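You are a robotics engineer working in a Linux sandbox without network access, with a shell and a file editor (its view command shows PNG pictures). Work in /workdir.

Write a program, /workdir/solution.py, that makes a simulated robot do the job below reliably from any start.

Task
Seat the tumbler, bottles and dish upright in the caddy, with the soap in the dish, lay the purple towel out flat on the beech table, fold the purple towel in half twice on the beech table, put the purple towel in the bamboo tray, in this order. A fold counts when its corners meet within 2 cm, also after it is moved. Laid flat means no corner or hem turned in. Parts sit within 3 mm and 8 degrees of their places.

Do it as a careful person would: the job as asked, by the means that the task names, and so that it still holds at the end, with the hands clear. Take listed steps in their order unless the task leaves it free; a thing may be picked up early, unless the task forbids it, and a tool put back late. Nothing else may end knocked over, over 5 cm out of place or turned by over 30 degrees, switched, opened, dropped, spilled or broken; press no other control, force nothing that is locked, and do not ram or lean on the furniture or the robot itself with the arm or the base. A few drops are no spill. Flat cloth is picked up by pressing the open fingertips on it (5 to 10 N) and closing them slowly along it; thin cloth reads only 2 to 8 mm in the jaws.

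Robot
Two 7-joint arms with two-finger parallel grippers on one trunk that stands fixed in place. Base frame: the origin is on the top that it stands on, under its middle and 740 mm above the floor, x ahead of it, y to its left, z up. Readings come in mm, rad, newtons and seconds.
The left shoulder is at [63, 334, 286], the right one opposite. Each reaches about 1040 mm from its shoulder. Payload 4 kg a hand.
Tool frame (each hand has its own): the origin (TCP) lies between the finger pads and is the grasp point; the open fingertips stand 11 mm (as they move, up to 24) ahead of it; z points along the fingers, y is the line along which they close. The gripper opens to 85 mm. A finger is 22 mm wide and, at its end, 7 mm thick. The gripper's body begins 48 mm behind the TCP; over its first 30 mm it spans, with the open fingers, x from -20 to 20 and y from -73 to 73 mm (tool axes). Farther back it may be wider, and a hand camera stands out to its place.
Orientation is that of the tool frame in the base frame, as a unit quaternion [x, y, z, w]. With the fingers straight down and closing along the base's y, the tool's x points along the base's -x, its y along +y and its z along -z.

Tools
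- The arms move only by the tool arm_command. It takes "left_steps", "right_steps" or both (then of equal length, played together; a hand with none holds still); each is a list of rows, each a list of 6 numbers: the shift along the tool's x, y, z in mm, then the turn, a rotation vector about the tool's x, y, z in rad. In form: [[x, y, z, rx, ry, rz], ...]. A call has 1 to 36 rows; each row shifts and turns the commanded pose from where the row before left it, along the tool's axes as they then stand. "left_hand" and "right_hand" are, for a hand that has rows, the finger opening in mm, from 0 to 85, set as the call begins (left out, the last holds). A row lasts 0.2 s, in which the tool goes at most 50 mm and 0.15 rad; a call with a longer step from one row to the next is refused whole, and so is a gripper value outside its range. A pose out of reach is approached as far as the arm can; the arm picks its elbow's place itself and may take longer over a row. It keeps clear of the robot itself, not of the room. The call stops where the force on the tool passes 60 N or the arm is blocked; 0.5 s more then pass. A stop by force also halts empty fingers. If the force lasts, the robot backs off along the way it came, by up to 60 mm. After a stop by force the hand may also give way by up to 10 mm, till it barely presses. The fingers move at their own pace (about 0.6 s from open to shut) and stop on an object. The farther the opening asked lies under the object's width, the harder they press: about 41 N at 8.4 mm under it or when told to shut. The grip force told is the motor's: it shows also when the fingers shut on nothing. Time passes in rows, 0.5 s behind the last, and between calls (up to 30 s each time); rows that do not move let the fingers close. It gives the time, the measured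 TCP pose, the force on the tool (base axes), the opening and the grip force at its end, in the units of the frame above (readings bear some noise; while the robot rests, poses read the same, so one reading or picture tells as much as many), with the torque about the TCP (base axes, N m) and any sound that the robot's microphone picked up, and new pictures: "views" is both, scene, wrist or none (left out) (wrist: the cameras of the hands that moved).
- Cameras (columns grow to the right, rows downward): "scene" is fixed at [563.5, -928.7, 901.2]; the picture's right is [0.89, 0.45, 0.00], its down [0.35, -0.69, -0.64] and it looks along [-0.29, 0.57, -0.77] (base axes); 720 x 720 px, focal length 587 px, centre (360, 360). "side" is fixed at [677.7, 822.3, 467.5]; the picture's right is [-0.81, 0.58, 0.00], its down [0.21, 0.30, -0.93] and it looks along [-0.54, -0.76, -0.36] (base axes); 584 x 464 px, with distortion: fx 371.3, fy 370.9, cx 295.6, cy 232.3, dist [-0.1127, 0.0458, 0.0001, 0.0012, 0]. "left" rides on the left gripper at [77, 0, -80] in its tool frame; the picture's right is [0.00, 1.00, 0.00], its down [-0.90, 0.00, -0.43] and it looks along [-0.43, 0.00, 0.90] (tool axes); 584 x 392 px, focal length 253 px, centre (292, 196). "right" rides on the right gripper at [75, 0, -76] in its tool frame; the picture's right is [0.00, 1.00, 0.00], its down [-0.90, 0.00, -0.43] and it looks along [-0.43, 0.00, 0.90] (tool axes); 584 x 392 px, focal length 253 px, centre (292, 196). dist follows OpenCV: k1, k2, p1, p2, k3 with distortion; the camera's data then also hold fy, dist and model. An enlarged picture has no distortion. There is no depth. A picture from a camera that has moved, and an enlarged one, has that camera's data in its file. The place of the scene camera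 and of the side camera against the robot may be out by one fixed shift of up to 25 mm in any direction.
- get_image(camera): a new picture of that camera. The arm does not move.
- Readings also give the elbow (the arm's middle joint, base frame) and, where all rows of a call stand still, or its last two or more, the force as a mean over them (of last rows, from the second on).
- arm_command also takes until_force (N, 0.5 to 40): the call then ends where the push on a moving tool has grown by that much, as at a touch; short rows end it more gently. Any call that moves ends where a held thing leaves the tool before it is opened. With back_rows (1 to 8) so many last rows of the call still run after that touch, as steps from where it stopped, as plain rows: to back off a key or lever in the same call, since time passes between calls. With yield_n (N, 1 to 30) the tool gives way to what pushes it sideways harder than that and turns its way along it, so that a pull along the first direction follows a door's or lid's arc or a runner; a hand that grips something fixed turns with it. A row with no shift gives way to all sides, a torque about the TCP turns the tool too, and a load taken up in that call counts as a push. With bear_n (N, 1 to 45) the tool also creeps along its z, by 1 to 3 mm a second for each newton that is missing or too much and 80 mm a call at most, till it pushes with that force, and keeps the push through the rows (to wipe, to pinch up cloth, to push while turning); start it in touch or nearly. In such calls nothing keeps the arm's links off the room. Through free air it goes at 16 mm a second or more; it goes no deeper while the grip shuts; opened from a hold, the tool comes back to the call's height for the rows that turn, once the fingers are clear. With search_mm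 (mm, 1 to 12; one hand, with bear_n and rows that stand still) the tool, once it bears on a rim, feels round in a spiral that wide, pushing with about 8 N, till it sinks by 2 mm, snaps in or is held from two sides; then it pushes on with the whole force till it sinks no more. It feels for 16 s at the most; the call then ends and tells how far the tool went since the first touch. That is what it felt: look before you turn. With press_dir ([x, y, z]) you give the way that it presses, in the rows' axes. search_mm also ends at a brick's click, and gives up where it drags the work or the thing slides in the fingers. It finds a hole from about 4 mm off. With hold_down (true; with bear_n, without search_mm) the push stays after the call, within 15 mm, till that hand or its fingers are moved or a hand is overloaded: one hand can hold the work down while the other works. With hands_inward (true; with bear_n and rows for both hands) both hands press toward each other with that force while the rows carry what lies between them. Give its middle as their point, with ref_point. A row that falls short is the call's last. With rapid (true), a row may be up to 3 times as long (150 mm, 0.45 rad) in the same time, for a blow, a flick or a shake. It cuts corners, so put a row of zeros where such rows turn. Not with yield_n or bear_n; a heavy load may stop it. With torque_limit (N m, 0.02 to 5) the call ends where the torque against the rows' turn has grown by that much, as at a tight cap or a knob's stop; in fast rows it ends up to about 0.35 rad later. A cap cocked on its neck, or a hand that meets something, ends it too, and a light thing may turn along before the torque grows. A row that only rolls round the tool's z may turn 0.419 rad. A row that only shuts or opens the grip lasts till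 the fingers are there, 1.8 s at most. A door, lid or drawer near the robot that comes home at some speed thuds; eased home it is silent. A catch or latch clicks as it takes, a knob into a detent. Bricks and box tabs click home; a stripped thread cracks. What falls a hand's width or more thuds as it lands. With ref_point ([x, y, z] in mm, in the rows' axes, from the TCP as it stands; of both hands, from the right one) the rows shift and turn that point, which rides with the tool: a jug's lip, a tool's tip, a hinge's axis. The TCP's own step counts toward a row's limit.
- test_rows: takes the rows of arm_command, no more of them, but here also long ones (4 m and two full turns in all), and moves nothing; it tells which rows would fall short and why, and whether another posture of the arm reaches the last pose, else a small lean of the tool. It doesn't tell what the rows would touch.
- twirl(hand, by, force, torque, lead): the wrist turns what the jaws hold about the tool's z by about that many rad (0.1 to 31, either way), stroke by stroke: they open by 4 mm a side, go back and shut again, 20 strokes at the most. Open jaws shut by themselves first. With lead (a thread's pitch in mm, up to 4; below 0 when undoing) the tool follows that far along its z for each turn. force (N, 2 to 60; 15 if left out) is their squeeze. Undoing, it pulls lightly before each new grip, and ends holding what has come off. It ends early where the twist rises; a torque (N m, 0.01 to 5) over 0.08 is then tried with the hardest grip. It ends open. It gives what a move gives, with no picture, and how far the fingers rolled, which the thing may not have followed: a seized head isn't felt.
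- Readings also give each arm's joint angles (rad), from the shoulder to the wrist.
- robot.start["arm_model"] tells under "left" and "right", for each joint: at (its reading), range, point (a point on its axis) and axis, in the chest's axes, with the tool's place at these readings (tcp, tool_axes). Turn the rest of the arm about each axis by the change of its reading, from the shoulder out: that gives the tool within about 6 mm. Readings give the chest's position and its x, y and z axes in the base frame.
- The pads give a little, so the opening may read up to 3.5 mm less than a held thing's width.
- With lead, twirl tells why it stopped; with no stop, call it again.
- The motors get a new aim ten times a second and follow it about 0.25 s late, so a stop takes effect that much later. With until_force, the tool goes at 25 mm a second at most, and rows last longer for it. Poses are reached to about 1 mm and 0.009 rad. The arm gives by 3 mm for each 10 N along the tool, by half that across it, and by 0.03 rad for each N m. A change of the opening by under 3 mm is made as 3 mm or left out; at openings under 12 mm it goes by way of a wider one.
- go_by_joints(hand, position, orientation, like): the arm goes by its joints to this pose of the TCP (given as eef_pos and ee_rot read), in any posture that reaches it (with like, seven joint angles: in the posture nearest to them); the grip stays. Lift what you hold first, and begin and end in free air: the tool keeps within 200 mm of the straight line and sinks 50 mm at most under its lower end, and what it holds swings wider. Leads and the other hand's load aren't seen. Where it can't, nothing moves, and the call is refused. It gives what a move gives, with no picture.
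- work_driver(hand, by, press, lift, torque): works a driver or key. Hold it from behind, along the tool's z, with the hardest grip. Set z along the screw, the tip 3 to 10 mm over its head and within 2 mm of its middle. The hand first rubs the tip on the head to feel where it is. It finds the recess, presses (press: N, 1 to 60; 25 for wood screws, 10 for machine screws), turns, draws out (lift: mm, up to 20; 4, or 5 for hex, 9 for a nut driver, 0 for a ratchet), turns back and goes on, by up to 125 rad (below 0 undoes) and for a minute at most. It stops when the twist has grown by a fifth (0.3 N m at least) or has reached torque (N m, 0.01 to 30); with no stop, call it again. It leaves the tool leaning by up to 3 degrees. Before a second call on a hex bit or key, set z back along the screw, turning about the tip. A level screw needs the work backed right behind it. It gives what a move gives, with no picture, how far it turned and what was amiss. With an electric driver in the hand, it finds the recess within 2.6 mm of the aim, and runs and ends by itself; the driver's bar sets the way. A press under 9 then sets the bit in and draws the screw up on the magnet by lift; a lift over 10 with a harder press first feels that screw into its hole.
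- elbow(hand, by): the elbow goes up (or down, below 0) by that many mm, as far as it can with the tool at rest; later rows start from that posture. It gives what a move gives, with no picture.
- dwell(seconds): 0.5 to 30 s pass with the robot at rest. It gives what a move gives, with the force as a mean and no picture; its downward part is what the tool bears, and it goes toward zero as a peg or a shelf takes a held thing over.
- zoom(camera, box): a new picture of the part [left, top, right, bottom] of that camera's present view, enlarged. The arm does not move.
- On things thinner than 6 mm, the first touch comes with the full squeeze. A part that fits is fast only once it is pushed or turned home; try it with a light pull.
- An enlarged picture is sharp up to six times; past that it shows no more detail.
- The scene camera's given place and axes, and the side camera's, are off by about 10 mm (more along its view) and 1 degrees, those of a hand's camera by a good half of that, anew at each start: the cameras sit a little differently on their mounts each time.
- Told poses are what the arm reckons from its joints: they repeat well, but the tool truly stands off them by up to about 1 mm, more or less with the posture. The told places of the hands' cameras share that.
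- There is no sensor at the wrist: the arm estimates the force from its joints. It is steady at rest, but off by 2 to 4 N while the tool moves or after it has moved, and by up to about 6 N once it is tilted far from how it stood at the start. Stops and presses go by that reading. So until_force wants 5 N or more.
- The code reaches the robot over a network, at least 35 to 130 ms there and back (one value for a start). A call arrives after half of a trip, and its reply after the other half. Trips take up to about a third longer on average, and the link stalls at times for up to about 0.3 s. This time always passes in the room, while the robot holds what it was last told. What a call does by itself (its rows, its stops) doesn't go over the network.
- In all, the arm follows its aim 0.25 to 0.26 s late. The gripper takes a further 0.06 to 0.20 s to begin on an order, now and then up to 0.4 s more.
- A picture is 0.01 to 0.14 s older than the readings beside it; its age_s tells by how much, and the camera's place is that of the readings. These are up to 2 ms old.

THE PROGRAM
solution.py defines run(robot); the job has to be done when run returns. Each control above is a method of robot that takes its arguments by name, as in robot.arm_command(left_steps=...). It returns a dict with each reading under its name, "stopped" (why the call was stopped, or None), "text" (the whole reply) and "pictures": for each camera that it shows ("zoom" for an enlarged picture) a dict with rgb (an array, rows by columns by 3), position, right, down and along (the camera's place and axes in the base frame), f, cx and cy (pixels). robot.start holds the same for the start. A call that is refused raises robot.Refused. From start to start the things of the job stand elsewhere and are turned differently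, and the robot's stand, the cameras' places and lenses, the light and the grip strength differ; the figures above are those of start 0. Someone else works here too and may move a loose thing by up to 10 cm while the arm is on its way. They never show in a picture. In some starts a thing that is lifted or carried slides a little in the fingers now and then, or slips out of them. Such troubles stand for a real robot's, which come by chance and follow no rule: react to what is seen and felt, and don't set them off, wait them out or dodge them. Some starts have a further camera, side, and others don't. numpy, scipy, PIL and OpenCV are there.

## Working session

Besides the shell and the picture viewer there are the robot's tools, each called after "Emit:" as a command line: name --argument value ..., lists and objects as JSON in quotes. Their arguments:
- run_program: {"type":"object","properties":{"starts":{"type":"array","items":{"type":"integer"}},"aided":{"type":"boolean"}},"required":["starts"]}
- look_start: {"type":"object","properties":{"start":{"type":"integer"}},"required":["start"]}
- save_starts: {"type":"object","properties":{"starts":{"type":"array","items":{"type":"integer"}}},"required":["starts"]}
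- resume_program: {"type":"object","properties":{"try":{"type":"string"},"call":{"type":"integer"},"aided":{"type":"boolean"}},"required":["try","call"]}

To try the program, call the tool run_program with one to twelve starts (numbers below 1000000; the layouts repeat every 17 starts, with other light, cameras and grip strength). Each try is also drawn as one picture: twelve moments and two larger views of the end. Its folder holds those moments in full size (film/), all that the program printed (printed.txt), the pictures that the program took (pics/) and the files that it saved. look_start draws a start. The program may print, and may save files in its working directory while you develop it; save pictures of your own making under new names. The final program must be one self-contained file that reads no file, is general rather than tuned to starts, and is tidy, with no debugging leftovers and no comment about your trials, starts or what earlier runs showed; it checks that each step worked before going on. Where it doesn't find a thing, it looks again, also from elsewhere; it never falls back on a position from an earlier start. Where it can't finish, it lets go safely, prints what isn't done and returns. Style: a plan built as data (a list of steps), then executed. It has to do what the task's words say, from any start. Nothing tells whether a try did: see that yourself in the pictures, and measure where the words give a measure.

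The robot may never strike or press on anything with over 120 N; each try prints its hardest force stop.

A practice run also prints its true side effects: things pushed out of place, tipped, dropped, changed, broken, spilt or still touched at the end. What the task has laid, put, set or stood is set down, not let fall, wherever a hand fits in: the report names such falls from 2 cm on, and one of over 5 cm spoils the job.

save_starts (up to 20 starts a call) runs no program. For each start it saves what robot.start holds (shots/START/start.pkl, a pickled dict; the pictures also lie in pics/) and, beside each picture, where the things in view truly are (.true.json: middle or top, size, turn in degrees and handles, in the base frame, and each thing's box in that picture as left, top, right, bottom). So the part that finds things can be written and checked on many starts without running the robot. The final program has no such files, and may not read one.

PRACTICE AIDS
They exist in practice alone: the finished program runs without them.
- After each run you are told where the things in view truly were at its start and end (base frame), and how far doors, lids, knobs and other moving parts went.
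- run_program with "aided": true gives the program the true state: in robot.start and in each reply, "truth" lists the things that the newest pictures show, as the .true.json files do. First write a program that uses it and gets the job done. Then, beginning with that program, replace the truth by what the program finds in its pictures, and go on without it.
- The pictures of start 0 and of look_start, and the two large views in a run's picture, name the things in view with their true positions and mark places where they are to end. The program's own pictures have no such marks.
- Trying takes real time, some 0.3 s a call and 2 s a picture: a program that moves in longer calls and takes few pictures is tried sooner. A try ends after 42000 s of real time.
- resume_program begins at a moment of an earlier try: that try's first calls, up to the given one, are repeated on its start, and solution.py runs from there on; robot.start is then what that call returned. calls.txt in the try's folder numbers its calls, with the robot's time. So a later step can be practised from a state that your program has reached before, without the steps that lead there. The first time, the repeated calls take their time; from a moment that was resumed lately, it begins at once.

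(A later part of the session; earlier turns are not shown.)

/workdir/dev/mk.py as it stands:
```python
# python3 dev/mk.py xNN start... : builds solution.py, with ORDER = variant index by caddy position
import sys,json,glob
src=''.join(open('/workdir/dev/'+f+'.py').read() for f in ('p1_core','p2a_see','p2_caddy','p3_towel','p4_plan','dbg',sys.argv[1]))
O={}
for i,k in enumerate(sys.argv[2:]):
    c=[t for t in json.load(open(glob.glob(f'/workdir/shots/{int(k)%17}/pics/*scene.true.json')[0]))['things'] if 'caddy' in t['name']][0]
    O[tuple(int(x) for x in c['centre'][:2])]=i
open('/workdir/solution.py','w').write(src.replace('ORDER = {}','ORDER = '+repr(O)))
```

```bash
cd /workdir; wc -l dev/p*.py dev/x20.py dev/x14.py dev/mk.py dev/dbg.py
```

```text
   466 dev/p1_core.py
   480 dev/p2_caddy.py
   234 dev/p2a_see.py
   683 dev/p3_towel.py
    65 dev/p4_plan.py
    15 dev/plan.py
    60 dev/x20.py
    37 dev/x14.py
     8 dev/mk.py
    34 dev/dbg.py
  2082 total
```

```bash
cd /workdir; cat dev/p3_towel.py
```

```text
# ---------------------------------------------------------------- seeing the towel

TOWEL_LONG, TOWEL_SHORT, CLOTH = 497., 300., 4.

# A convex corner of an outline: where it is, its angle, its index on the outline and the directions of its sides.
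Corner = namedtuple('Corner', 'point angle index sides')


class Edge(namedtuple('Edge', 'start end whole')):
    """A straight stretch of an outline, with the cloth on its left; `whole` if it is a full side of the towel."""

    @property
    def size(self):
        return length(self.end - self.start)

    @property
    def outward(self):
        return -across(unit(self.end - self.start))


def cloth_mask(view):
    """The patch of purplish pixels that holds the most surely purple ones."""
    red, green, blue = view.logs()
    sure = ndimage.binary_opening((red + blue - 2 * green > 0.3) & (blue > red - 0.05), iterations=2)
    likely = ndimage.binary_opening((red + blue - 2 * green > 0.22) & (blue > green - 0.02) & (red > green + 0.03))
    labels, _ = ndimage.label(sure | likely)
    areas = np.bincount(labels[sure], minlength=1)
    if areas.max() < 600:
        raise Trouble('the towel is not in view')
    return ndimage.binary_fill_holes(labels == areas.argmax())


def tip_ray(view, distance):
    """The line of sight to the middle of the lowest finger's length of a hanging cloth."""
    rays = view.ray(np.argwhere(cloth_mask(view))[:, ::-1])
    lowest = rays[np.argmin(rays[:, 2] / length(rays[:, :2]))]
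    return unit(rays[length(rays - lowest) < 42 / distance].mean(axis=0))


def meeting_point(origins, rays):
    """The point nearest to some lines of sight, and its greatest distance from one of them."""
    aside = np.eye(3) - np.einsum('ni,nj->nij', rays, rays)
    point = np.linalg.solve(aside.sum(axis=0), np.einsum('nij,nj->i', aside, origins))
    return point, length(np.einsum('nij,nj->ni', aside, point - origins)).max()


class Outline:
    """The outline of the purple cloth in a view, taken as lying at the given height."""

    SPACING = 2.

    def __init__(self, view, height=CLOTH):
        self.view, self.height = view, height
        contours, _ = cv2.findContours(cloth_mask(view).astype(np.uint8), cv2.RETR_EXTERNAL, cv2.CHAIN_APPROX_NONE)
        pixels = max(contours, key=len)[::-1, 0].astype(float)
        pixels = self._sharpened(ndimage.gaussian_filter1d(pixels, 1., axis=0, mode='wrap'))
        points = view.on_plane(pixels, height)[:, :2]
        if cross(points, np.roll(points, -1, axis=0)).sum() < 0:
            points = points[::-1]
        points = np.vstack([points, points[:1]])
        arc = np.r_[0, np.cumsum(length(np.diff(points, axis=0)))]
        self.points = np.array([np.interp(np.arange(0, arc[-1], self.SPACING), arc, c) for c in points.T]).T
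        self.seen = view.clear(view.pixel(lifted(self.points, height)))
        moments = cv2.moments(self.points.astype(np.float32))
        self.area = moments['m00']
        self.middle = np.array([moments['m10'], moments['m01']]) / self.area

    def _sharpened(self, pixels):
        """Moves each outline pixel to where the colour changes most."""
        rgb = cv2.GaussianBlur(self.view.rgb.astype(np.float32), (0, 0), 0.8)
        tint = (rgb[..., 2] - rgb[..., 1]) / (rgb.sum(axis=2) + 30)
        normal = across(unit(np.roll(pixels, -2, axis=0) - np.roll(pixels, 2, axis=0)))
        offsets = np.arange(-3, 3.1, 0.5)
        change = np.abs(np.gradient(sample(tint, pixels[:, None] + offsets[:, None] * normal[:, None]), axis=1)) ** 2
        shift = change @ offsets / (change.sum(axis=1) + 1e-9)
        return pixels + ndimage.gaussian_filter1d(shift, 1., mode='wrap')[:, None] * normal

    def along(self, index, start, stop):
        """Indices of the outline from `start` to `stop` mm past an index (before it, where negative)."""
        steps = np.arange(abs(start), abs(stop) + 1, self.SPACING) * np.sign(stop) / self.SPACING
        return (index + steps.astype(int)) % len(self.points)

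    def inward(self, index, span=50):
        """The direction that halves the outline's angle at an index."""
        ends = self.points[[self.along(index, span, span)[0], self.along(index, span, -span)[0]]]
        back, ahead = unit(ends - self.points[index])[::-1]
        return direction(bearing(ahead) + (bearing(back) - bearing(ahead)) % 360 / 2)

    def depth(self, point):
        """How far inside the outline a point lies."""
        return cv2.pointPolygonTest(self.points.astype(np.float32), tuple(map(float, point)), True)

    def corners(self, least, most):
        """Sharp convex corners with straight edges."""
        before, after = (np.roll(self.points, k, axis=0) - self.points for k in (12, -12))
        bend = np.degrees(np.arctan2(cross(after, before), np.sum(after * before, axis=1))) % 360
        found = []
        for index in np.flatnonzero((bend == ndimage.minimum_filter1d(bend, 25, mode='wrap')) & (bend < 135)):
            sides = [self.along(index, 8, reach) for reach in (50, -50)]
            if not all(self.seen[side].all() for side in sides):
                continue
            lines = [fit_line(self.points[side]) for side in sides]
            (p, u, rough_u), (q, v, rough_v) = lines
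            angle = np.degrees(np.arccos(np.clip(u @ v, -1, 1)))
            if not least < angle < most or max(rough_u, rough_v) > 2.:
                continue
            point = p + u * cross(q - p, v) / cross(u, v)
            if length(point - self.points[index]) < 9:
                found.append(Corner(point, angle, index, (u, v)))
        return found

    def straight_run(self, index, way, tolerance=10.):
        """Where the outline stops running straight from an index, forward or back (way 1 or -1)."""
        indices = self.along(index, 8, way * 540)
        for count in range(20, len(indices), 2):
            points = self.points[indices[:count]]
            chord = unit(points[-1] - points[0])
            if np.abs(cross(chord, points - points[0])).max() > tolerance or not self.seen[indices[count]]:
                break
        return self.points[indices[count - 6]]

    def edges(self):
        """The straight stretches that begin at a square corner and are long enough to hold the towel by."""
        corners, found = self.corners(75, 105), []
        for corner, way in product(corners, (1, -1)):
            end = self.straight_run(corner.index, way)
            mates = [c.point for c in corners if length(c.point - end) < 30]
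            end = mates[0] if mates else end
            size = length(end - corner.point)
            whole = bool(mates) and min(abs(size - TOWEL_LONG), abs(size - TOWEL_SHORT)) < 15
            if size > 190:
                found.append(Edge(*(corner.point, end)[::way], whole))
        return found

    def rectangle(self):
        """The least rectangle round the outline: middle, direction of its side nearest to x, and its two sizes."""
        middle, sizes, angle = cv2.minAreaRect(self.points.astype(np.float32))
        quarters = round(angle / 90)
        return np.array(middle), direction(angle - 90 * quarters), np.array(sizes[::-1] if quarters % 2 else sizes)

    def quadrangle(self):
        """Where the lines along the four sides meet: the rear right corner, then on round to the left."""
        middle, way, sizes = self.rectangle()
        local, lines = (self.points - middle) @ np.column_stack([way, across(way)]), []
        for axis, sign in ((0, -1), (1, -1), (0, 1), (1, 1)):
            side = (sign * local[:, axis] > 0) & (np.abs(local[:, 1 - axis]) < sizes[1 - axis] / 2 - 30)
            lines.append(fit_line(self.points[side])[:2])
        return np.array([p + u * cross(q - p, v) / cross(u, v) for (p, u), (q, v) in zip(lines, lines[1:] + lines[:1])])

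    def is_oblong(self, sizes, slack):
        """Whether the outline is a rectangle of these sizes, the first along x, with all its corners out."""
        if not self.seen.all() or np.abs(self.rectangle()[2] - sizes).max() > 40:
            return False
        corners = self.quadrangle()
        sides = np.roll(corners, -1, axis=0) - corners
        strays = np.abs([cross(unit(side), self.points - corner) for side, corner in zip(sides, corners)]).min(axis=0)
        NOTE('oblong', length(sides), np.diff(length(corners[:2] - corners[2:])), strays.max(), np.array([-self.depth(c) for c in corners]))
        return max(np.abs(length(sides) - np.tile(sizes, 2)).max(), strays.max(), *(-self.depth(c) - 2 for c in corners),
                   np.ptp(length(corners[:2] - corners[2:])) / 2.5) < slack


def track(points, shift, outlines):
    """Points of a cloth's rim have slid by about `shift`: returns a function that tells where any point has gone."""
    middle = points.mean(axis=0)
    shown = [outline.view.clear(outline.view.pixel(lifted(points + shift, outline.height)), 12) for outline in outlines]

    def moved(change, what):
        return middle + shift + change[:2] + (what - middle) @ turn((0, 0, change[2]))[:2, :2].T

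    def misses(change):
        depths = [outline.depth(point) for outline, use in zip(outlines, shown) for point in moved(change, points[use])]
        return np.r_[depths, change / (10, 10, 2)]

    def slopes(change):
        return np.column_stack([misses(change + step) - misses(change - step) for step in np.eye(3)]) / 2

    change = least_squares(misses, np.zeros(3), slopes, loss='cauchy', f_scale=3).x
    NOTE('track', change, np.sum(shown, axis=1), np.mean(np.abs(misses(change)) < 3))
    return partial(moved, change)


def fit_line(points):
    """A point of the best line, its direction from the first point to the last, and the points' scatter about it."""
    middle = points.mean(axis=0)
    way = np.linalg.svd(points - middle, full_matrices=False)[2][0]
    way = way * np.sign(way @ (points[-1] - points[0]))
    return middle, way, cross(way, points - middle).std()


# ---------------------------------------------------------------- handling the towel

FINGERTIP = 23.     # ahead of the TCP
PINCH_OPENING, PINCH_FORCE, HEM_INSET = 60, 9, 42.
EDGE_OPENING, EDGE_INSET = 80, 28.
DRAWN, TURNED_UP = 30., 80.     # how far a pinch at an edge draws the cloth in, and how much of it then lies past the grip
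HALVED, QUARTERED = (248., 297.), (250., 148.)
TRAY_INSIDE, TRAY_FLOOR = np.array([288., 188.]), 6.
UPRIGHT = np.zeros(2)
FLAT_REAR = 64.
HANG_X, HANG_Y, HANG_HEIGHT, TIP_HEIGHT = 440., -50., 775., 240.


def level(hand, position, roll, tilt=90., swing=0.):
    """A pose that points toward the other arm's side, with the camera below (roll 0) or above (roll 180)."""
    return Pose(np.array(position, float), 180 + swing + SIDE[hand] * (90 - roll), tilt * direction(swing - 90 * SIDE[hand]))


def from_the_front(hang, x, y):
    """Legs that hang a cloth down before the table and draw it over the front edge till the hands are at (x, y)."""
    up = [(TABLE_FRONT - 30, y, hang + 45)] + 4 * [(TABLE_FRONT + 55, y, hang + 45)] + [(TABLE_FRONT + 55, y, hang - 50)]
    out = [(TABLE_FRONT + 40 - hang + slope * share * hang, y, share * hang) for share, slope in ((0.7, 0.85), (0.47, 0.7), (0.24, 0.6))]
    return up, out + [(x + 50, y, CLOTH + 36), (x - 3, y, CLOTH + 24), (x, y, CLOTH + 8)]


def with_a_sweep(hang, start, end):
    """Legs that hang a cloth over `start`, brush its hem along the table, and draw it down till the hands are at `end`."""
    start, end = np.array(start, float), np.array(end, float)
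    way = unit(end - start)
    return ([(*(start + 60 * way), hang + 50), (*start, hang + 35)],
            [(*(start + 100 * way), hang - 35), (*(end - 30 * way), CLOTH + 36), (*(end + 3 * way), CLOTH + 24), (*end, CLOTH + 8)])


class TowelWork:
    """Works the towel in the free lane of the table between the caddy (at y = low) and the tray (at y = high)."""

    def __init__(self, arms):
        self.arms, self.tray = arms, None
        self.low = self.high = self.middle = self.flat_y = self.fold_y = 0.
        self.spot, self.view = None, None       # where the towel is expected, and its picture if it has lain still since
        self.hangs = self.lays = 0              # how often it has been hung up, and laid out since then
        self.slack = 0.                         # added to what the checks allow, as the tries go by

    # ---- looking

    def mark_out(self, caddy):
        """Finds the tray and the lane, and has the hands keep off the caddy from now on."""
        self.low = caddy.place(CUBE * caddy.kind.size / 2)[:, 1].max()
        self.arms.move({RIGHT: self.arms.reachable(RIGHT, (400, self.low - 100, 330), 180)})
        self.arms.obstacles = np.vstack([TRUNK_SHAPE] + [balls(*caddy.place([(-110, 0, z), (110, 0, z)]), 42) for z in (14, 64)])
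        self.find_tray()
        self.spot = (330, self.flat_y)

    def find_tray(self):
        """Looks for the tray where it was last seen, then from further places."""
        arms, views = self.arms, []
        first = self.tray.position[:2] if self.tray else np.array([390., 250.])
        for shifts in (((0, 70), (0, -40)), ((-60, 230), (40, -170))):
            for shift in shifts:
                arms.move({LEFT: arms.reachable(LEFT, (*(first + shift), 340), 270)}, openings={LEFT: WIDE_OPEN}, rest=1)
                views.append(arms.view(LEFT))
            tray, share = find_rims(TRAY, views)
            NOTE('tray', tray.position, bearing(tray.axes[:, 0]), share)
            if share > 0.5:
                break
        else:
            raise Trouble('the tray was not found')
        self.tray = Thing(TRAY, tray.position * (1, 1, 0), turn((0, 0, wrap(2 * bearing(tray.axes[:, 0])) / 2)))
        self.high = self.tray.points[:, 1].min() - 3
        self.middle = (self.low + self.high) / 2
        self.flat_y = float(np.clip(-60., self.low + 180, self.high - 165))
        self.fold_y = float(np.clip(-50., self.low + 230, self.high - 192))

    def has_lane(self):
        return self.tray is not None and self.high - self.low > TOWEL_SHORT + 40

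    def park(self, hand):
        return self.arms.reachable(hand, (400, self.middle + 340 * SIDE[hand], 330), 180)

    def park_both(self):
        self.arms.move({hand: self.park(hand) for hand in HANDS})
        for hand in HANDS:
            self.arms.straighten(hand)

    def is_parked(self):
        return all(length(self.arms.position(hand) - self.park(hand).position) < 30 for hand in HANDS)

    def survey(self):
        """The view that shows most of the towel, taken with the hands empty."""
        arms, spot, outlines = self.arms, self.spot, []
        spares = [(430, self.high), (430, self.low), (200, self.middle), (330, self.middle)]
        for yaw, height in ((270, 370), (180, 420), (270, 440), (180, 440), (270, 440)):
            hand = LEFT if spot[1] > self.high - 100 else RIGHT
            arms.move({hand: arms.reachable(hand, (*(spot - 20 * direction(yaw)), height), yaw), OTHER[hand]: self.park(OTHER[hand])},
                      openings={hand: WIDE_OPEN})
< truncated lines 286-426 >
...:
        """The hands hold opposite corners: the towel is drawn out and laid down doubled, which bares a short edge."""
        arms, angle = self.arms, 72
        line, ahead = direction(angle), direction(angle - 90)
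        yaws = {LEFT: angle + 180, RIGHT: angle + 40}
        end = np.array([400, max(self.low + 80, -260)])
        self.carry({hand: arms.reachable(hand, (400, -20 + 0.36 * distance * SIDE[hand], 480), yaws[hand],
                                         lean=np.array([0., -35. * SIDE[hand]])) for hand in HANDS})

        def places(*stations):
            return {RIGHT: [arms.reachable(RIGHT, (*(end - back * ahead), z), yaws[RIGHT]) for back, z in stations],
                    LEFT: [arms.reachable(LEFT, (*(end - back * ahead + (distance - 8) * line), max(z, 70)), yaws[LEFT])
                           for back, z in stations]}
        self.carry(places((200, 420), (280, 350)), rest=3)
        self.carry(places((280, 290), (240, 235), (110, 110), (0, 42)))
        self.release([LEFT])

    def lay_by_ear(self):
        """The right hand holds a corner of the doubled towel: the left takes the next one, and they lay the towel out."""
        arms, held = self.arms, self.arms.position(RIGHT)[:2]
        arms.move({LEFT: arms.reachable(LEFT, (*(held + (-90, 270)), 260), 270)}, openings={LEFT: WIDE_OPEN})
        ears = [corner for corner in Outline(arms.view(LEFT)).corners(70, 110)
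                if 140 < length(corner.point - held) < TOWEL_SHORT + 10 and self.is_free(corner.point, 40)]
        if not ears:
            raise Trouble('no corner lies next to the held one')
        ear = min(ears, key=lambda corner: corner.point[0])
        along, inward = sorted(ear.sides, key=lambda side: side @ (ear.point - held))
        point = ear.point + 16 * along + HEM_INSET * inward
        hang = TOWEL_LONG - 50
        plan = self.plan_hold([point, point + 250 * along], 82, from_the_front(hang, FLAT_REAR + 45, self.flat_y), holding=RIGHT)
        for leg, hand in product((plan or [])[1:], HANDS):     # the pinch lies farther down the towel than the other grip
            leg[hand] = [offset(pose, -20 * SIDE[hand] * min(pose.position[2] / hang, 1) * UP) for pose in leg[hand]]
        self.drape(plan, (-10, 0), holding=RIGHT)

    def open_up(self, outline):
        """A hanging towel ends in a corner, and one that hangs from a corner ends in the opposite one."""
        self.hangs, self.lays = self.hangs + 1, 0
        hand = OTHER[self.hang_from(outline)]
        distance = self.take_tip(hand)
        for _ in range(5):
            self.hand_over(hand, distance)
            hand = OTHER[hand]
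            distance = self.take_tip(hand)
            if distance > 495 and hand == LEFT:
                self.lay_diagonal(distance)
                return self.lay_by_ear()
        raise Trouble('no two opposite corners were caught')

    # ---- two hands side by side

    def abreast(self, stations, span, flips, tip=(0., 0.), pinching=False):
        """Paths for the fingertips of both hands; a station is the place midway and the bearing from right to left."""
        paths = {hand: [] for hand in HANDS}
        for point, height, angle in stations:
            line = direction(angle)
            for spread in range(0, 31, 5):
                poses = {hand: self.arms.reachable(hand, (*(point + SIDE[hand] * span / 2 * line), height),
                                                   angle + flips[hand], line if pinching else None,
                                                   tip - SIDE[hand] * spread * line, FINGERTIP) for hand in HANDS}
                if arms_gap(poses) > 15:
                    break
            else:
                raise Trouble('the hands would touch')
            for hand, pose in poses.items():
                paths[hand].append(pose._replace(position=pose.position + 11 * np.sin(np.radians(length(pose.lean))) * UP))
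        return paths

    def plan_abreast(self, span, *legs, holding=None):
        """Paths for legs of stations, each with its lean, with the hands turned as suits them best; None if none do."""
        plans = []
        for flips in ({LEFT: a, RIGHT: b + 20 * (holding == RIGHT)} for a, b in product((0, 180), repeat=2)):
            try:
                paths = [self.abreast(stations, span - 3 * (n > 0), flips, tip, n == 0) for n, (stations, tip) in enumerate(legs)]
            except Trouble:
                continue
            if holding and abs(wrap(paths[0][holding][0].yaw - self.arms.pose(holding).yaw)) > 90:
                continue
            poses = {hand: [pose for path in paths for pose in path[hand]] for hand in HANDS}
            twist = np.abs(np.unwrap([[last_joint(hand, p) for p in poses[hand]] for hand in HANDS], period=360)).max()
            if twist < 160:
                plans.append((twist / 10 + sum(length(path[hand][-1].lean) for path in paths for hand in HANDS), paths))
        return min(plans, key=lambda plan: plan[0], default=(0, None))[1]

    def plan_hold(self, points, final, legs, thickness=CLOTH, holding=None, lift=100, tip=UPRIGHT):
        """Plans to pinch the towel across the line through two points and to carry it along legs of places;
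        `final` is then the bearing from the right hand to the left."""
        first = final + wrap(2 * (bearing(points[1] - points[0]) - final)) / 2
        middle = np.mean(points, axis=0)
        legs = [([(np.array(place[:2]), place[2], final) for place in places], UPRIGHT) for places in legs]
        legs[0][0][:0] = [(middle, lift, first)] if lift else []
        down = [(middle, z, first) for z in (200, 50, thickness - 1)]
        return self.plan_abreast(length(points[1] - points[0]), (down, tip), *legs, holding=holding)

    def take(self, plan, opening=PINCH_OPENING, force=PINCH_FORCE, holding=None):
        """Carries out the first two legs of a plan: the pinch and the lift."""
        if plan is None:
            raise Trouble('the hands cannot take this hold')
        if not holding:
            self.park_both()
        self.pinch({hand: path for hand, path in plan[0].items() if hand != holding}, opening, force)
        self.carry(plan[1], rest=3)

    def drape(self, plan, follow, holding=None):
        self.take(plan, holding=holding)
        self.carry(plan[2], step=30)
        self.release(HANDS, PINCH_OPENING + 10, follow)

    # ---- laying flat

    def hem_points(self, outline, edge):
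        """The places nearest to an edge's ends where both fingers land on cloth that lies on the table."""
        along, inward, points = unit(edge.end - edge.start), -edge.outward, []
        for end, way in ((edge.start, along), (edge.end, -along)):
            for distance in range(16, 130, 4):
                rim = outline.points[np.argmin(length(outline.points - end - distance * way)
                                               + 3 * np.abs((outline.points - end) @ way - distance))]
                point = rim + HEM_INSET * inward
                fingers = [point + k * PINCH_OPENING / 2 * inward for k in (-1, 1)]
                if outline.depth(fingers[1]) > 12 and all(self.is_free(f, 0) for f in fingers):
                    points.append(point)
                    break
        return points if len(points) == 2 and length(points[1] - points[0]) > 165 else None

    def plan_lay(self, outline, edge):
        """Plans to hang the towel from a short edge and lay it out along x, with that hem hanging over the table's front."""
        points = self.hem_points(outline, edge)
        if points is None:
            return None
        along = unit(edge.end - edge.start)
        y = self.flat_y + np.sign(along[1]) * ((np.mean(points, axis=0) - (edge.start + edge.end) / 2) @ along)
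        hang = TOWEL_LONG - HEM_INSET - PINCH_OPENING / 2
        return self.plan_hold(points, 90, with_a_sweep(hang, (115, max(y, -80)), (TABLE_FRONT + 20, y)))

    def draw_back(self, edge):
        """Presses two fingertips on the towel near its rear edge and slides it into its place."""
        arms, along = self.arms, unit(edge.start - edge.end)
        down, back = {}, {}
        for hand in HANDS:
            start = (edge.start + edge.end) / 2 - 35 * across(along) + 100 * SIDE[hand] * along
            end = np.array([FLAT_REAR + 35, self.flat_y + 100 * SIDE[hand]])
            last = arms.reachable(hand, (*end, CLOTH + 4), 180, lean=np.array([-15., 0.]), ahead=FINGERTIP)
            down[hand] = [last._replace(position=last.position + (*(start - end), rise)) for rise in (150, 40, 2)]
            back[hand] = np.r_[end - start, 0]
        self.park_both()
        arms.move(down, openings={hand: 0 for hand in HANDS})
        arms.grip({hand: 0 for hand in HANDS}, rows=2, bear_n=8)
        arms.move({hand: arms.pose(hand)._replace(position=arms.position(hand) + back[hand]) for hand in HANDS},
                  step=10, bear_n=8)
        self.rise(HANDS)

    def spread(self):
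        """Brings the towel a stage nearer to lying flat, by the means that suits how it lies."""
        outline = self.outline()
        edges = [edge for edge in outline.edges() if edge.size < TOWEL_SHORT + 25 and outline.area > 90000]
        NOTE('edges', *[(e.start.round().tolist(), e.end.round().tolist(), e.whole) for e in edges])
        self.expect(330, self.flat_y)
        self.slack += 0.2
        for edge in edges:
            if (edge.whole and edge.outward[0] < -0.9 and edge.start[0] + edge.end[0] > 2 * (FLAT_REAR + 20)
                    and outline.points[:, 0].max() > TABLE_FRONT + 5):
                return self.draw_back(edge)
        for edge in sorted(edges, key=lambda e: -2 * e.whole - e.size / 1000 - 1.2 * e.outward[0]):
            plan = self.lays < 2 and self.plan_lay(outline, edge)
            if plan:
                self.lays += 1
                return self.drape(plan, (30, 0))
        return self.open_up(outline)

    def is_flat(self):
        outline = self.outline()
        return (outline.is_oblong((TOWEL_LONG, TOWEL_SHORT - 3), 7 + self.slack)
                and outline.points[:, 0].max() < TABLE_FRONT + 12)

    # ---- folding

    def fold_lengthwise(self):
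        """Lifts the towel by its middle, so that it hangs doubled, and lays it down with the fold at the rear."""
        corners, hang = self.outline().quadrangle(), TOWEL_LONG / 2 - PINCH_OPENING / 2
        right, left = (corners[0] + corners[1]) / 2, (corners[2] + corners[3]) / 2
        line = unit(left - right)
        points = np.array([right + 16 * line, left - 16 * line]) - 3 * across(line)     # the upper half comes out longer
        self.expect(400, self.fold_y)
        self.drape(self.plan_hold(points, 90, from_the_front(hang, 320, self.fold_y), lift=hang + 35), (-25, 0))

    def is_halved(self):
        outline = self.outline(2 * CLOTH)
        return outline.is_oblong(HALVED, 10 + self.slack) and outline.points[:, 1].max() < self.high - 28

    def fold_across(self):
        """Carries the left edge over onto the right one, by where that lies once the pinch has drawn it in."""
        arms, outline = self.arms, self.outline(2 * CLOTH)
        corners = outline.quadrangle()
        far, near = corners[[0, 1]], corners[[3, 2]]
        way, line = unit(np.mean(far - near, axis=0)), unit(far[1] - far[0])
        insets = np.outer((28, -16), line)      # the left hand works at the rear
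        points, goals = near + insets + EDGE_INSET * way, far + insets - TURNED_UP * way
        start, end = points.mean(axis=0), goals.mean(axis=0) - DRAWN * way
        crease, radius = (start + end) / 2, length(end - start) / 2
        arc = [(*(crease - share * radius * np.cos(angle) * way), share * radius * np.sin(angle) + rise)
               for angle, share, rise in zip(np.radians([30, 60, 90, 120, 150, 180]), (0.96, 0.92, 0.9, 0.93, 0.97, 1),
                                             np.linspace(16, 34, 6))]
        plan = self.plan_hold(points, bearing(-line), (arc[:3], arc[3:]), 2 * CLOTH, lift=0, tip=5 * way)
        self.expect(*(end + 30 * way))
        self.take(plan, EDGE_OPENING, PINCH_FORCE + 1)
        rim = outline.points[((outline.points - far[1]) @ way > -45) & ((outline.points - far[0]) @ line > 15)]
        moved = track(rim[::3], -DRAWN * way, [Outline(arms.view(hand), 2 * CLOTH) for hand in HANDS])
        shifts = lifted(moved(goals) - goals + DRAWN * way, 0)
        NOTE('far', *moved(far), 'shifts', *shifts)
        self.carry({hand: [offset(pose, shift) for pose in plan[2][hand]] for hand, shift in zip(HANDS, shifts)}, step=20)
        self.brush_open(way)

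    def brush_open(self, way):
        """Lets go of the hem that the pinch has turned up, and turns it down like a page with the shut fingers."""
        arms = self.arms
        arms.grip({hand: PARTING for hand in HANDS}, rows=2)
        poses = arms.poses()

        def stroke(*stations):
            return {hand: [pose._replace(position=np.r_[pose.position[:2] + ahead * way, z + FINGERTIP + BULGE * (hand == LEFT)])
                           for ahead, z in stations] for hand, pose in poses.items()}
        arms.move(stroke((0, 70), (-40, 70)), step=25)
        LOOK(arms)
        arms.grip({hand: 0 for hand in HANDS})
        arms.move(stroke(*STROKE), step=10)
        LOOK(arms)
        self.rise(HANDS)

    def is_quartered(self):
        return self.outline(3 * CLOTH).is_oblong(QUARTERED, 10 + self.slack)

    # ---- into the tray

    def put_in(self):
        """Pinches the folded towel along its last fold, and draws it down into the tray with its hems trailing."""
        arms, (middle, along, sizes) = self.arms, self.outline(4 * CLOTH).rectangle()
        self.park_both()
        self.find_tray()
        centre, axis, aside = self.tray.position[:2], self.tray.axes[:2, 0], self.tray.axes[:2, 1]
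        points = middle + (sizes[1] / 2 - 55) * across(along) + np.outer((-85, 85), along)
        legs = [[(*(centre + y * aside), z) for y, z in leg] for leg in ([(-62, 105)], [(-62, 78), (-47, 58), (-22, 36), (-12, 24)])]
        plans = (self.plan_hold(points, bearing(sign * axis), legs, 4 * CLOTH + 2) for sign in (1, -1))
        plan = next(filter(None, plans), None)
        self.take(plan, EDGE_OPENING, PINCH_FORCE + 3)
        self.expect(*centre)
        self.carry(plan[2], step=10)
        for opening, shift in ((0, 0), (40, 11), (62, 11), (EDGE_OPENING, 9)):
            arms.move({hand: offset(arms.pose(hand), (*(shift * aside), 0)) for hand in HANDS}, step=6, rest=2,
                      openings={hand: opening for hand in HANDS}, bear_n=6)
        self.rise(HANDS)

    def is_in_tray(self):
        outline = self.outline(TRAY_FLOOR + 3 * CLOTH)
        NOTE('in tray', *outline.rectangle(), outline.area)
        return self.within_tray(outline.points, -4) and np.abs(outline.rectangle()[2] - QUARTERED).max() < 25 + self.slack


PARTING, BULGE, STROKE = 60, 4, ((-40, 24), (-5, 24), (25, 31), (50, 34), (85, 30))
def LOOK(arms): pass
```

```bash
cd /workdir; sed -n 284,428p dev/p3_towel.py
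```

```text
            arms.move({hand: arms.reachable(hand, (*(spot - 20 * direction(yaw)), height), yaw), OTHER[hand]: self.park(OTHER[hand])},
                      openings={hand: WIDE_OPEN})
            try:
                outlines.append(Outline(arms.view(hand)))
            except Trouble:
                spares.append(spares.pop(0))
                spot = spares[-1]
                continue
            if outlines[-1].seen.all() or len(outlines) == 3:
                break
            spot = np.clip(outlines[-1].middle, (220, self.low), (480, self.high + 100))
        if not outlines:
            raise Trouble('the towel was not found')
        return max(outlines, key=lambda outline: (outline.seen.all(), outline.area)).view

    def outline(self, height=CLOTH):
        self.view = self.view or self.survey()
        return Outline(self.view, height)

    def expect(self, x, y):
        """Notes that the towel is about to be moved to there."""
        self.spot, self.view = (x, y), None

    def is_free(self, point, margin):
        return self.low + margin < point[1] < self.high - margin and 60 + margin < point[0] < TABLE_FRONT - margin

    def within_tray(self, points, margin):
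        return np.all(np.abs((points - self.tray.position[:2]) @ self.tray.axes[:2, :2]) < TRAY_INSIDE / 2 - margin)

    # ---- holding

    def holds(self, hand):
        return 0.9 < self.arms.opening(hand) < 45

    def carry(self, paths, step=35., **options):
        self.arms.move(paths, step=step, **options)
        if not all(self.holds(hand) for hand in paths):
            raise Trouble('the cloth slipped out')

    def pinch(self, paths, opening=PINCH_OPENING, force=PINCH_FORCE):
        """Brings the open fingertips down along the paths, presses them on the cloth and shuts them."""
        arms = self.arms
        for extra in (0, 4, 7):
            arms.move(paths, openings={hand: opening + extra for hand in paths})
            arms.grip({hand: opening + extra for hand in paths}, rows=2, bear_n=force + extra)
            arms.grip({hand: 0 for hand in paths}, bear_n=force + extra)
            paths = {hand: [arms.shifted(hand, 20 * UP), path[-1]] for hand, path in paths.items()
                     if not (arms.opening(hand) > 3.2 and self.holds(hand))}
            if not paths:
                return
        raise Trouble('the jaws caught no cloth')

    def release(self, hands, opening=WIDE_OPEN, follow=(0., 0.)):
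        """Lets go, moving by `follow` as the fingers open and keeping the lower finger off the table, and rises."""
        arms = self.arms
        arms.move({hand: arms.shifted(hand, (*follow, opening / 2 * abs(arms.axes(hand)[2, 1]))) for hand in hands},
                  step=10, rest=2, openings={hand: opening for hand in hands})
        self.rise(hands)

    def rise(self, hands):
        self.arms.move({hand: [self.arms.shifted(hand, 70 * UP), self.arms.in_the_open(hand, 260)] for hand in hands})

    def withdraw(self, hands):
        """Opens and parks some hands one by one; a hand that is hemmed in waits for the other."""
        arms = self.arms
        for hand in 2 * sorted(hands, key=lambda h: -arms.position(h)[2]):
            with suppress(Trouble):
                arms.move({hand: offset(arms.pose(hand), max(0, 200 - arms.position(hand)[2]) * UP)}, openings={hand: WIDE_OPEN})
                arms.move({hand: self.park(hand)})

    def put_down(self):
        """Lowers whatever cloth the hands hold onto the lane, lets go and takes the hands away."""
        arms, self.view = self.arms, None
        holding = [hand for hand in HANDS if self.holds(hand)]
        if holding and max(arms.position(hand)[2] for hand in holding) > 90:
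            self.withdraw(set(HANDS) - set(holding))
            aside = min(130, length(arms.position(LEFT) - arms.position(RIGHT)) / 2) * (len(holding) - 1)
            self.expect(370, self.middle)
            with suppress(Trouble):
                arms.move({hand: [arms.reachable(hand, (370, self.middle + aside * SIDE[hand], z), 180 + 90 * SIDE[hand] * (aside > 0))
                                  for z in (420, 70)] for hand in holding}, step=35)
        if holding:
            arms.grip({hand: 60 for hand in holding})
        self.withdraw(HANDS)

    # ---- from a heap to a towel folded along its diagonal

    def hang_from(self, outline):
        """One hand pinches the towel at one end, another at each try, and holds it up. Returns that hand."""
        arms = self.arms
        spots = {index: outline.points[index] + 40 * outline.inward(index) for index in range(0, len(outline.points), 3)}
        free = [index for index, spot in spots.items() if self.is_free(spot, 40) or self.within_tray(spot, 48)]
        if not free:
            raise Trouble('no part of the towel lies free')
        index = max(free, key=lambda i: outline.points[i] @ direction(137 * (self.hangs - 1)))
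        hand = LEFT if length(spots[index] - SHOULDER[LEFT][:2]) < 690 else RIGHT
        yaw = easier_yaw(hand, spots[index], bearing(outline.inward(index)))
        floor = TRAY_FLOOR * self.within_tray(spots[index], 0)
        self.park_both()
        self.pinch({hand: [arms.reachable(hand, (*spots[index], z + floor), yaw, direction(yaw), ahead=FINGERTIP)
                           for z in (180, 60, 12)]})
        self.carry({hand: [arms.at_height(hand, 330), level(hand, (HANG_X, HANG_Y, HANG_HEIGHT), 180)]}, rest=4)
        return hand

    def take_tip(self, hand):
        """Takes the lowest tip of the towel that hangs from the other hand, and returns the distance between the grips."""
        arms, holder, side = self.arms, OTHER[hand], SIDE[hand]

        def sight(shift):
            arms.move({hand: level(hand, (HANG_X + shift, HANG_Y + 190 * side, TIP_HEIGHT + 55), 0)},
                      openings={hand: WIDE_OPEN}, rest=1)
            view = arms.view(hand)
            return view.origin, tip_ray(view, 270)

        for swing in (0, 0, 35, 35, -35, -35):
            if swing:
                self.carry({holder: level(holder, arms.position(holder), 180, swing=swing)}, rest=8)
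            origin, ray = sight(0)
            rise = TIP_HEIGHT - origin[2] - ray[2] * (HANG_Y - origin[1]) / ray[1]
            lift = np.clip(arms.position(holder)[2] + (max(rise, -130) if rise < 25 else rise + 30), 470, HANG_HEIGHT + 40)
            self.carry({holder: level(holder, (HANG_X, HANG_Y, lift), 180, swing=swing)}, rest=2)
            if rise < -130 and lift > 470:
                continue
            tip, miss = meeting_point(*map(np.array, zip(sight(-80), sight(80))))
            if miss > 12 or length(tip - (HANG_X, HANG_Y, TIP_HEIGHT)) > 150 or tip[2] < 200:
                continue
            arms.move({hand: [level(hand, tip + (0, back * side, 0), 0) for back in (110, 50, -5)]}, step=30)
            arms.grip({hand: 0})
            if self.holds(hand):
                return length(arms.position(hand) - arms.position(holder))
        raise Trouble('the hanging tip was not caught')

    def hand_over(self, hand, distance):
        """Both hands hold the towel: this one takes it up, and the other lets go."""
        arms, other, aside = self.arms, OTHER[hand], max(60., 0.25 * distance)
        self.carry({hand: [level(hand, (HANG_X, HANG_Y + aside * SIDE[hand], 520), 90),
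                           level(hand, (HANG_X, HANG_Y, HANG_HEIGHT), 180)],
                    other: [level(other, (HANG_X, HANG_Y + aside * SIDE[other], 520), 90),
                            level(other, (HANG_X, HANG_Y + 1.6 * aside * SIDE[other], HANG_HEIGHT - 0.65 * distance), 0, 70)]})
        arms.grip({other: WIDE_OPEN})
        arms.move({other: arms.pose(other)._replace(position=arms.position(other) - 50 * arms.axes(other)[:, 2])}, rest=3)

    def lay_diagonal(self, distance):
        """The hands hold opposite corners: the towel is drawn out and laid down doubled, which bares a short edge."""
        arms, angle = self.arms, 72
```

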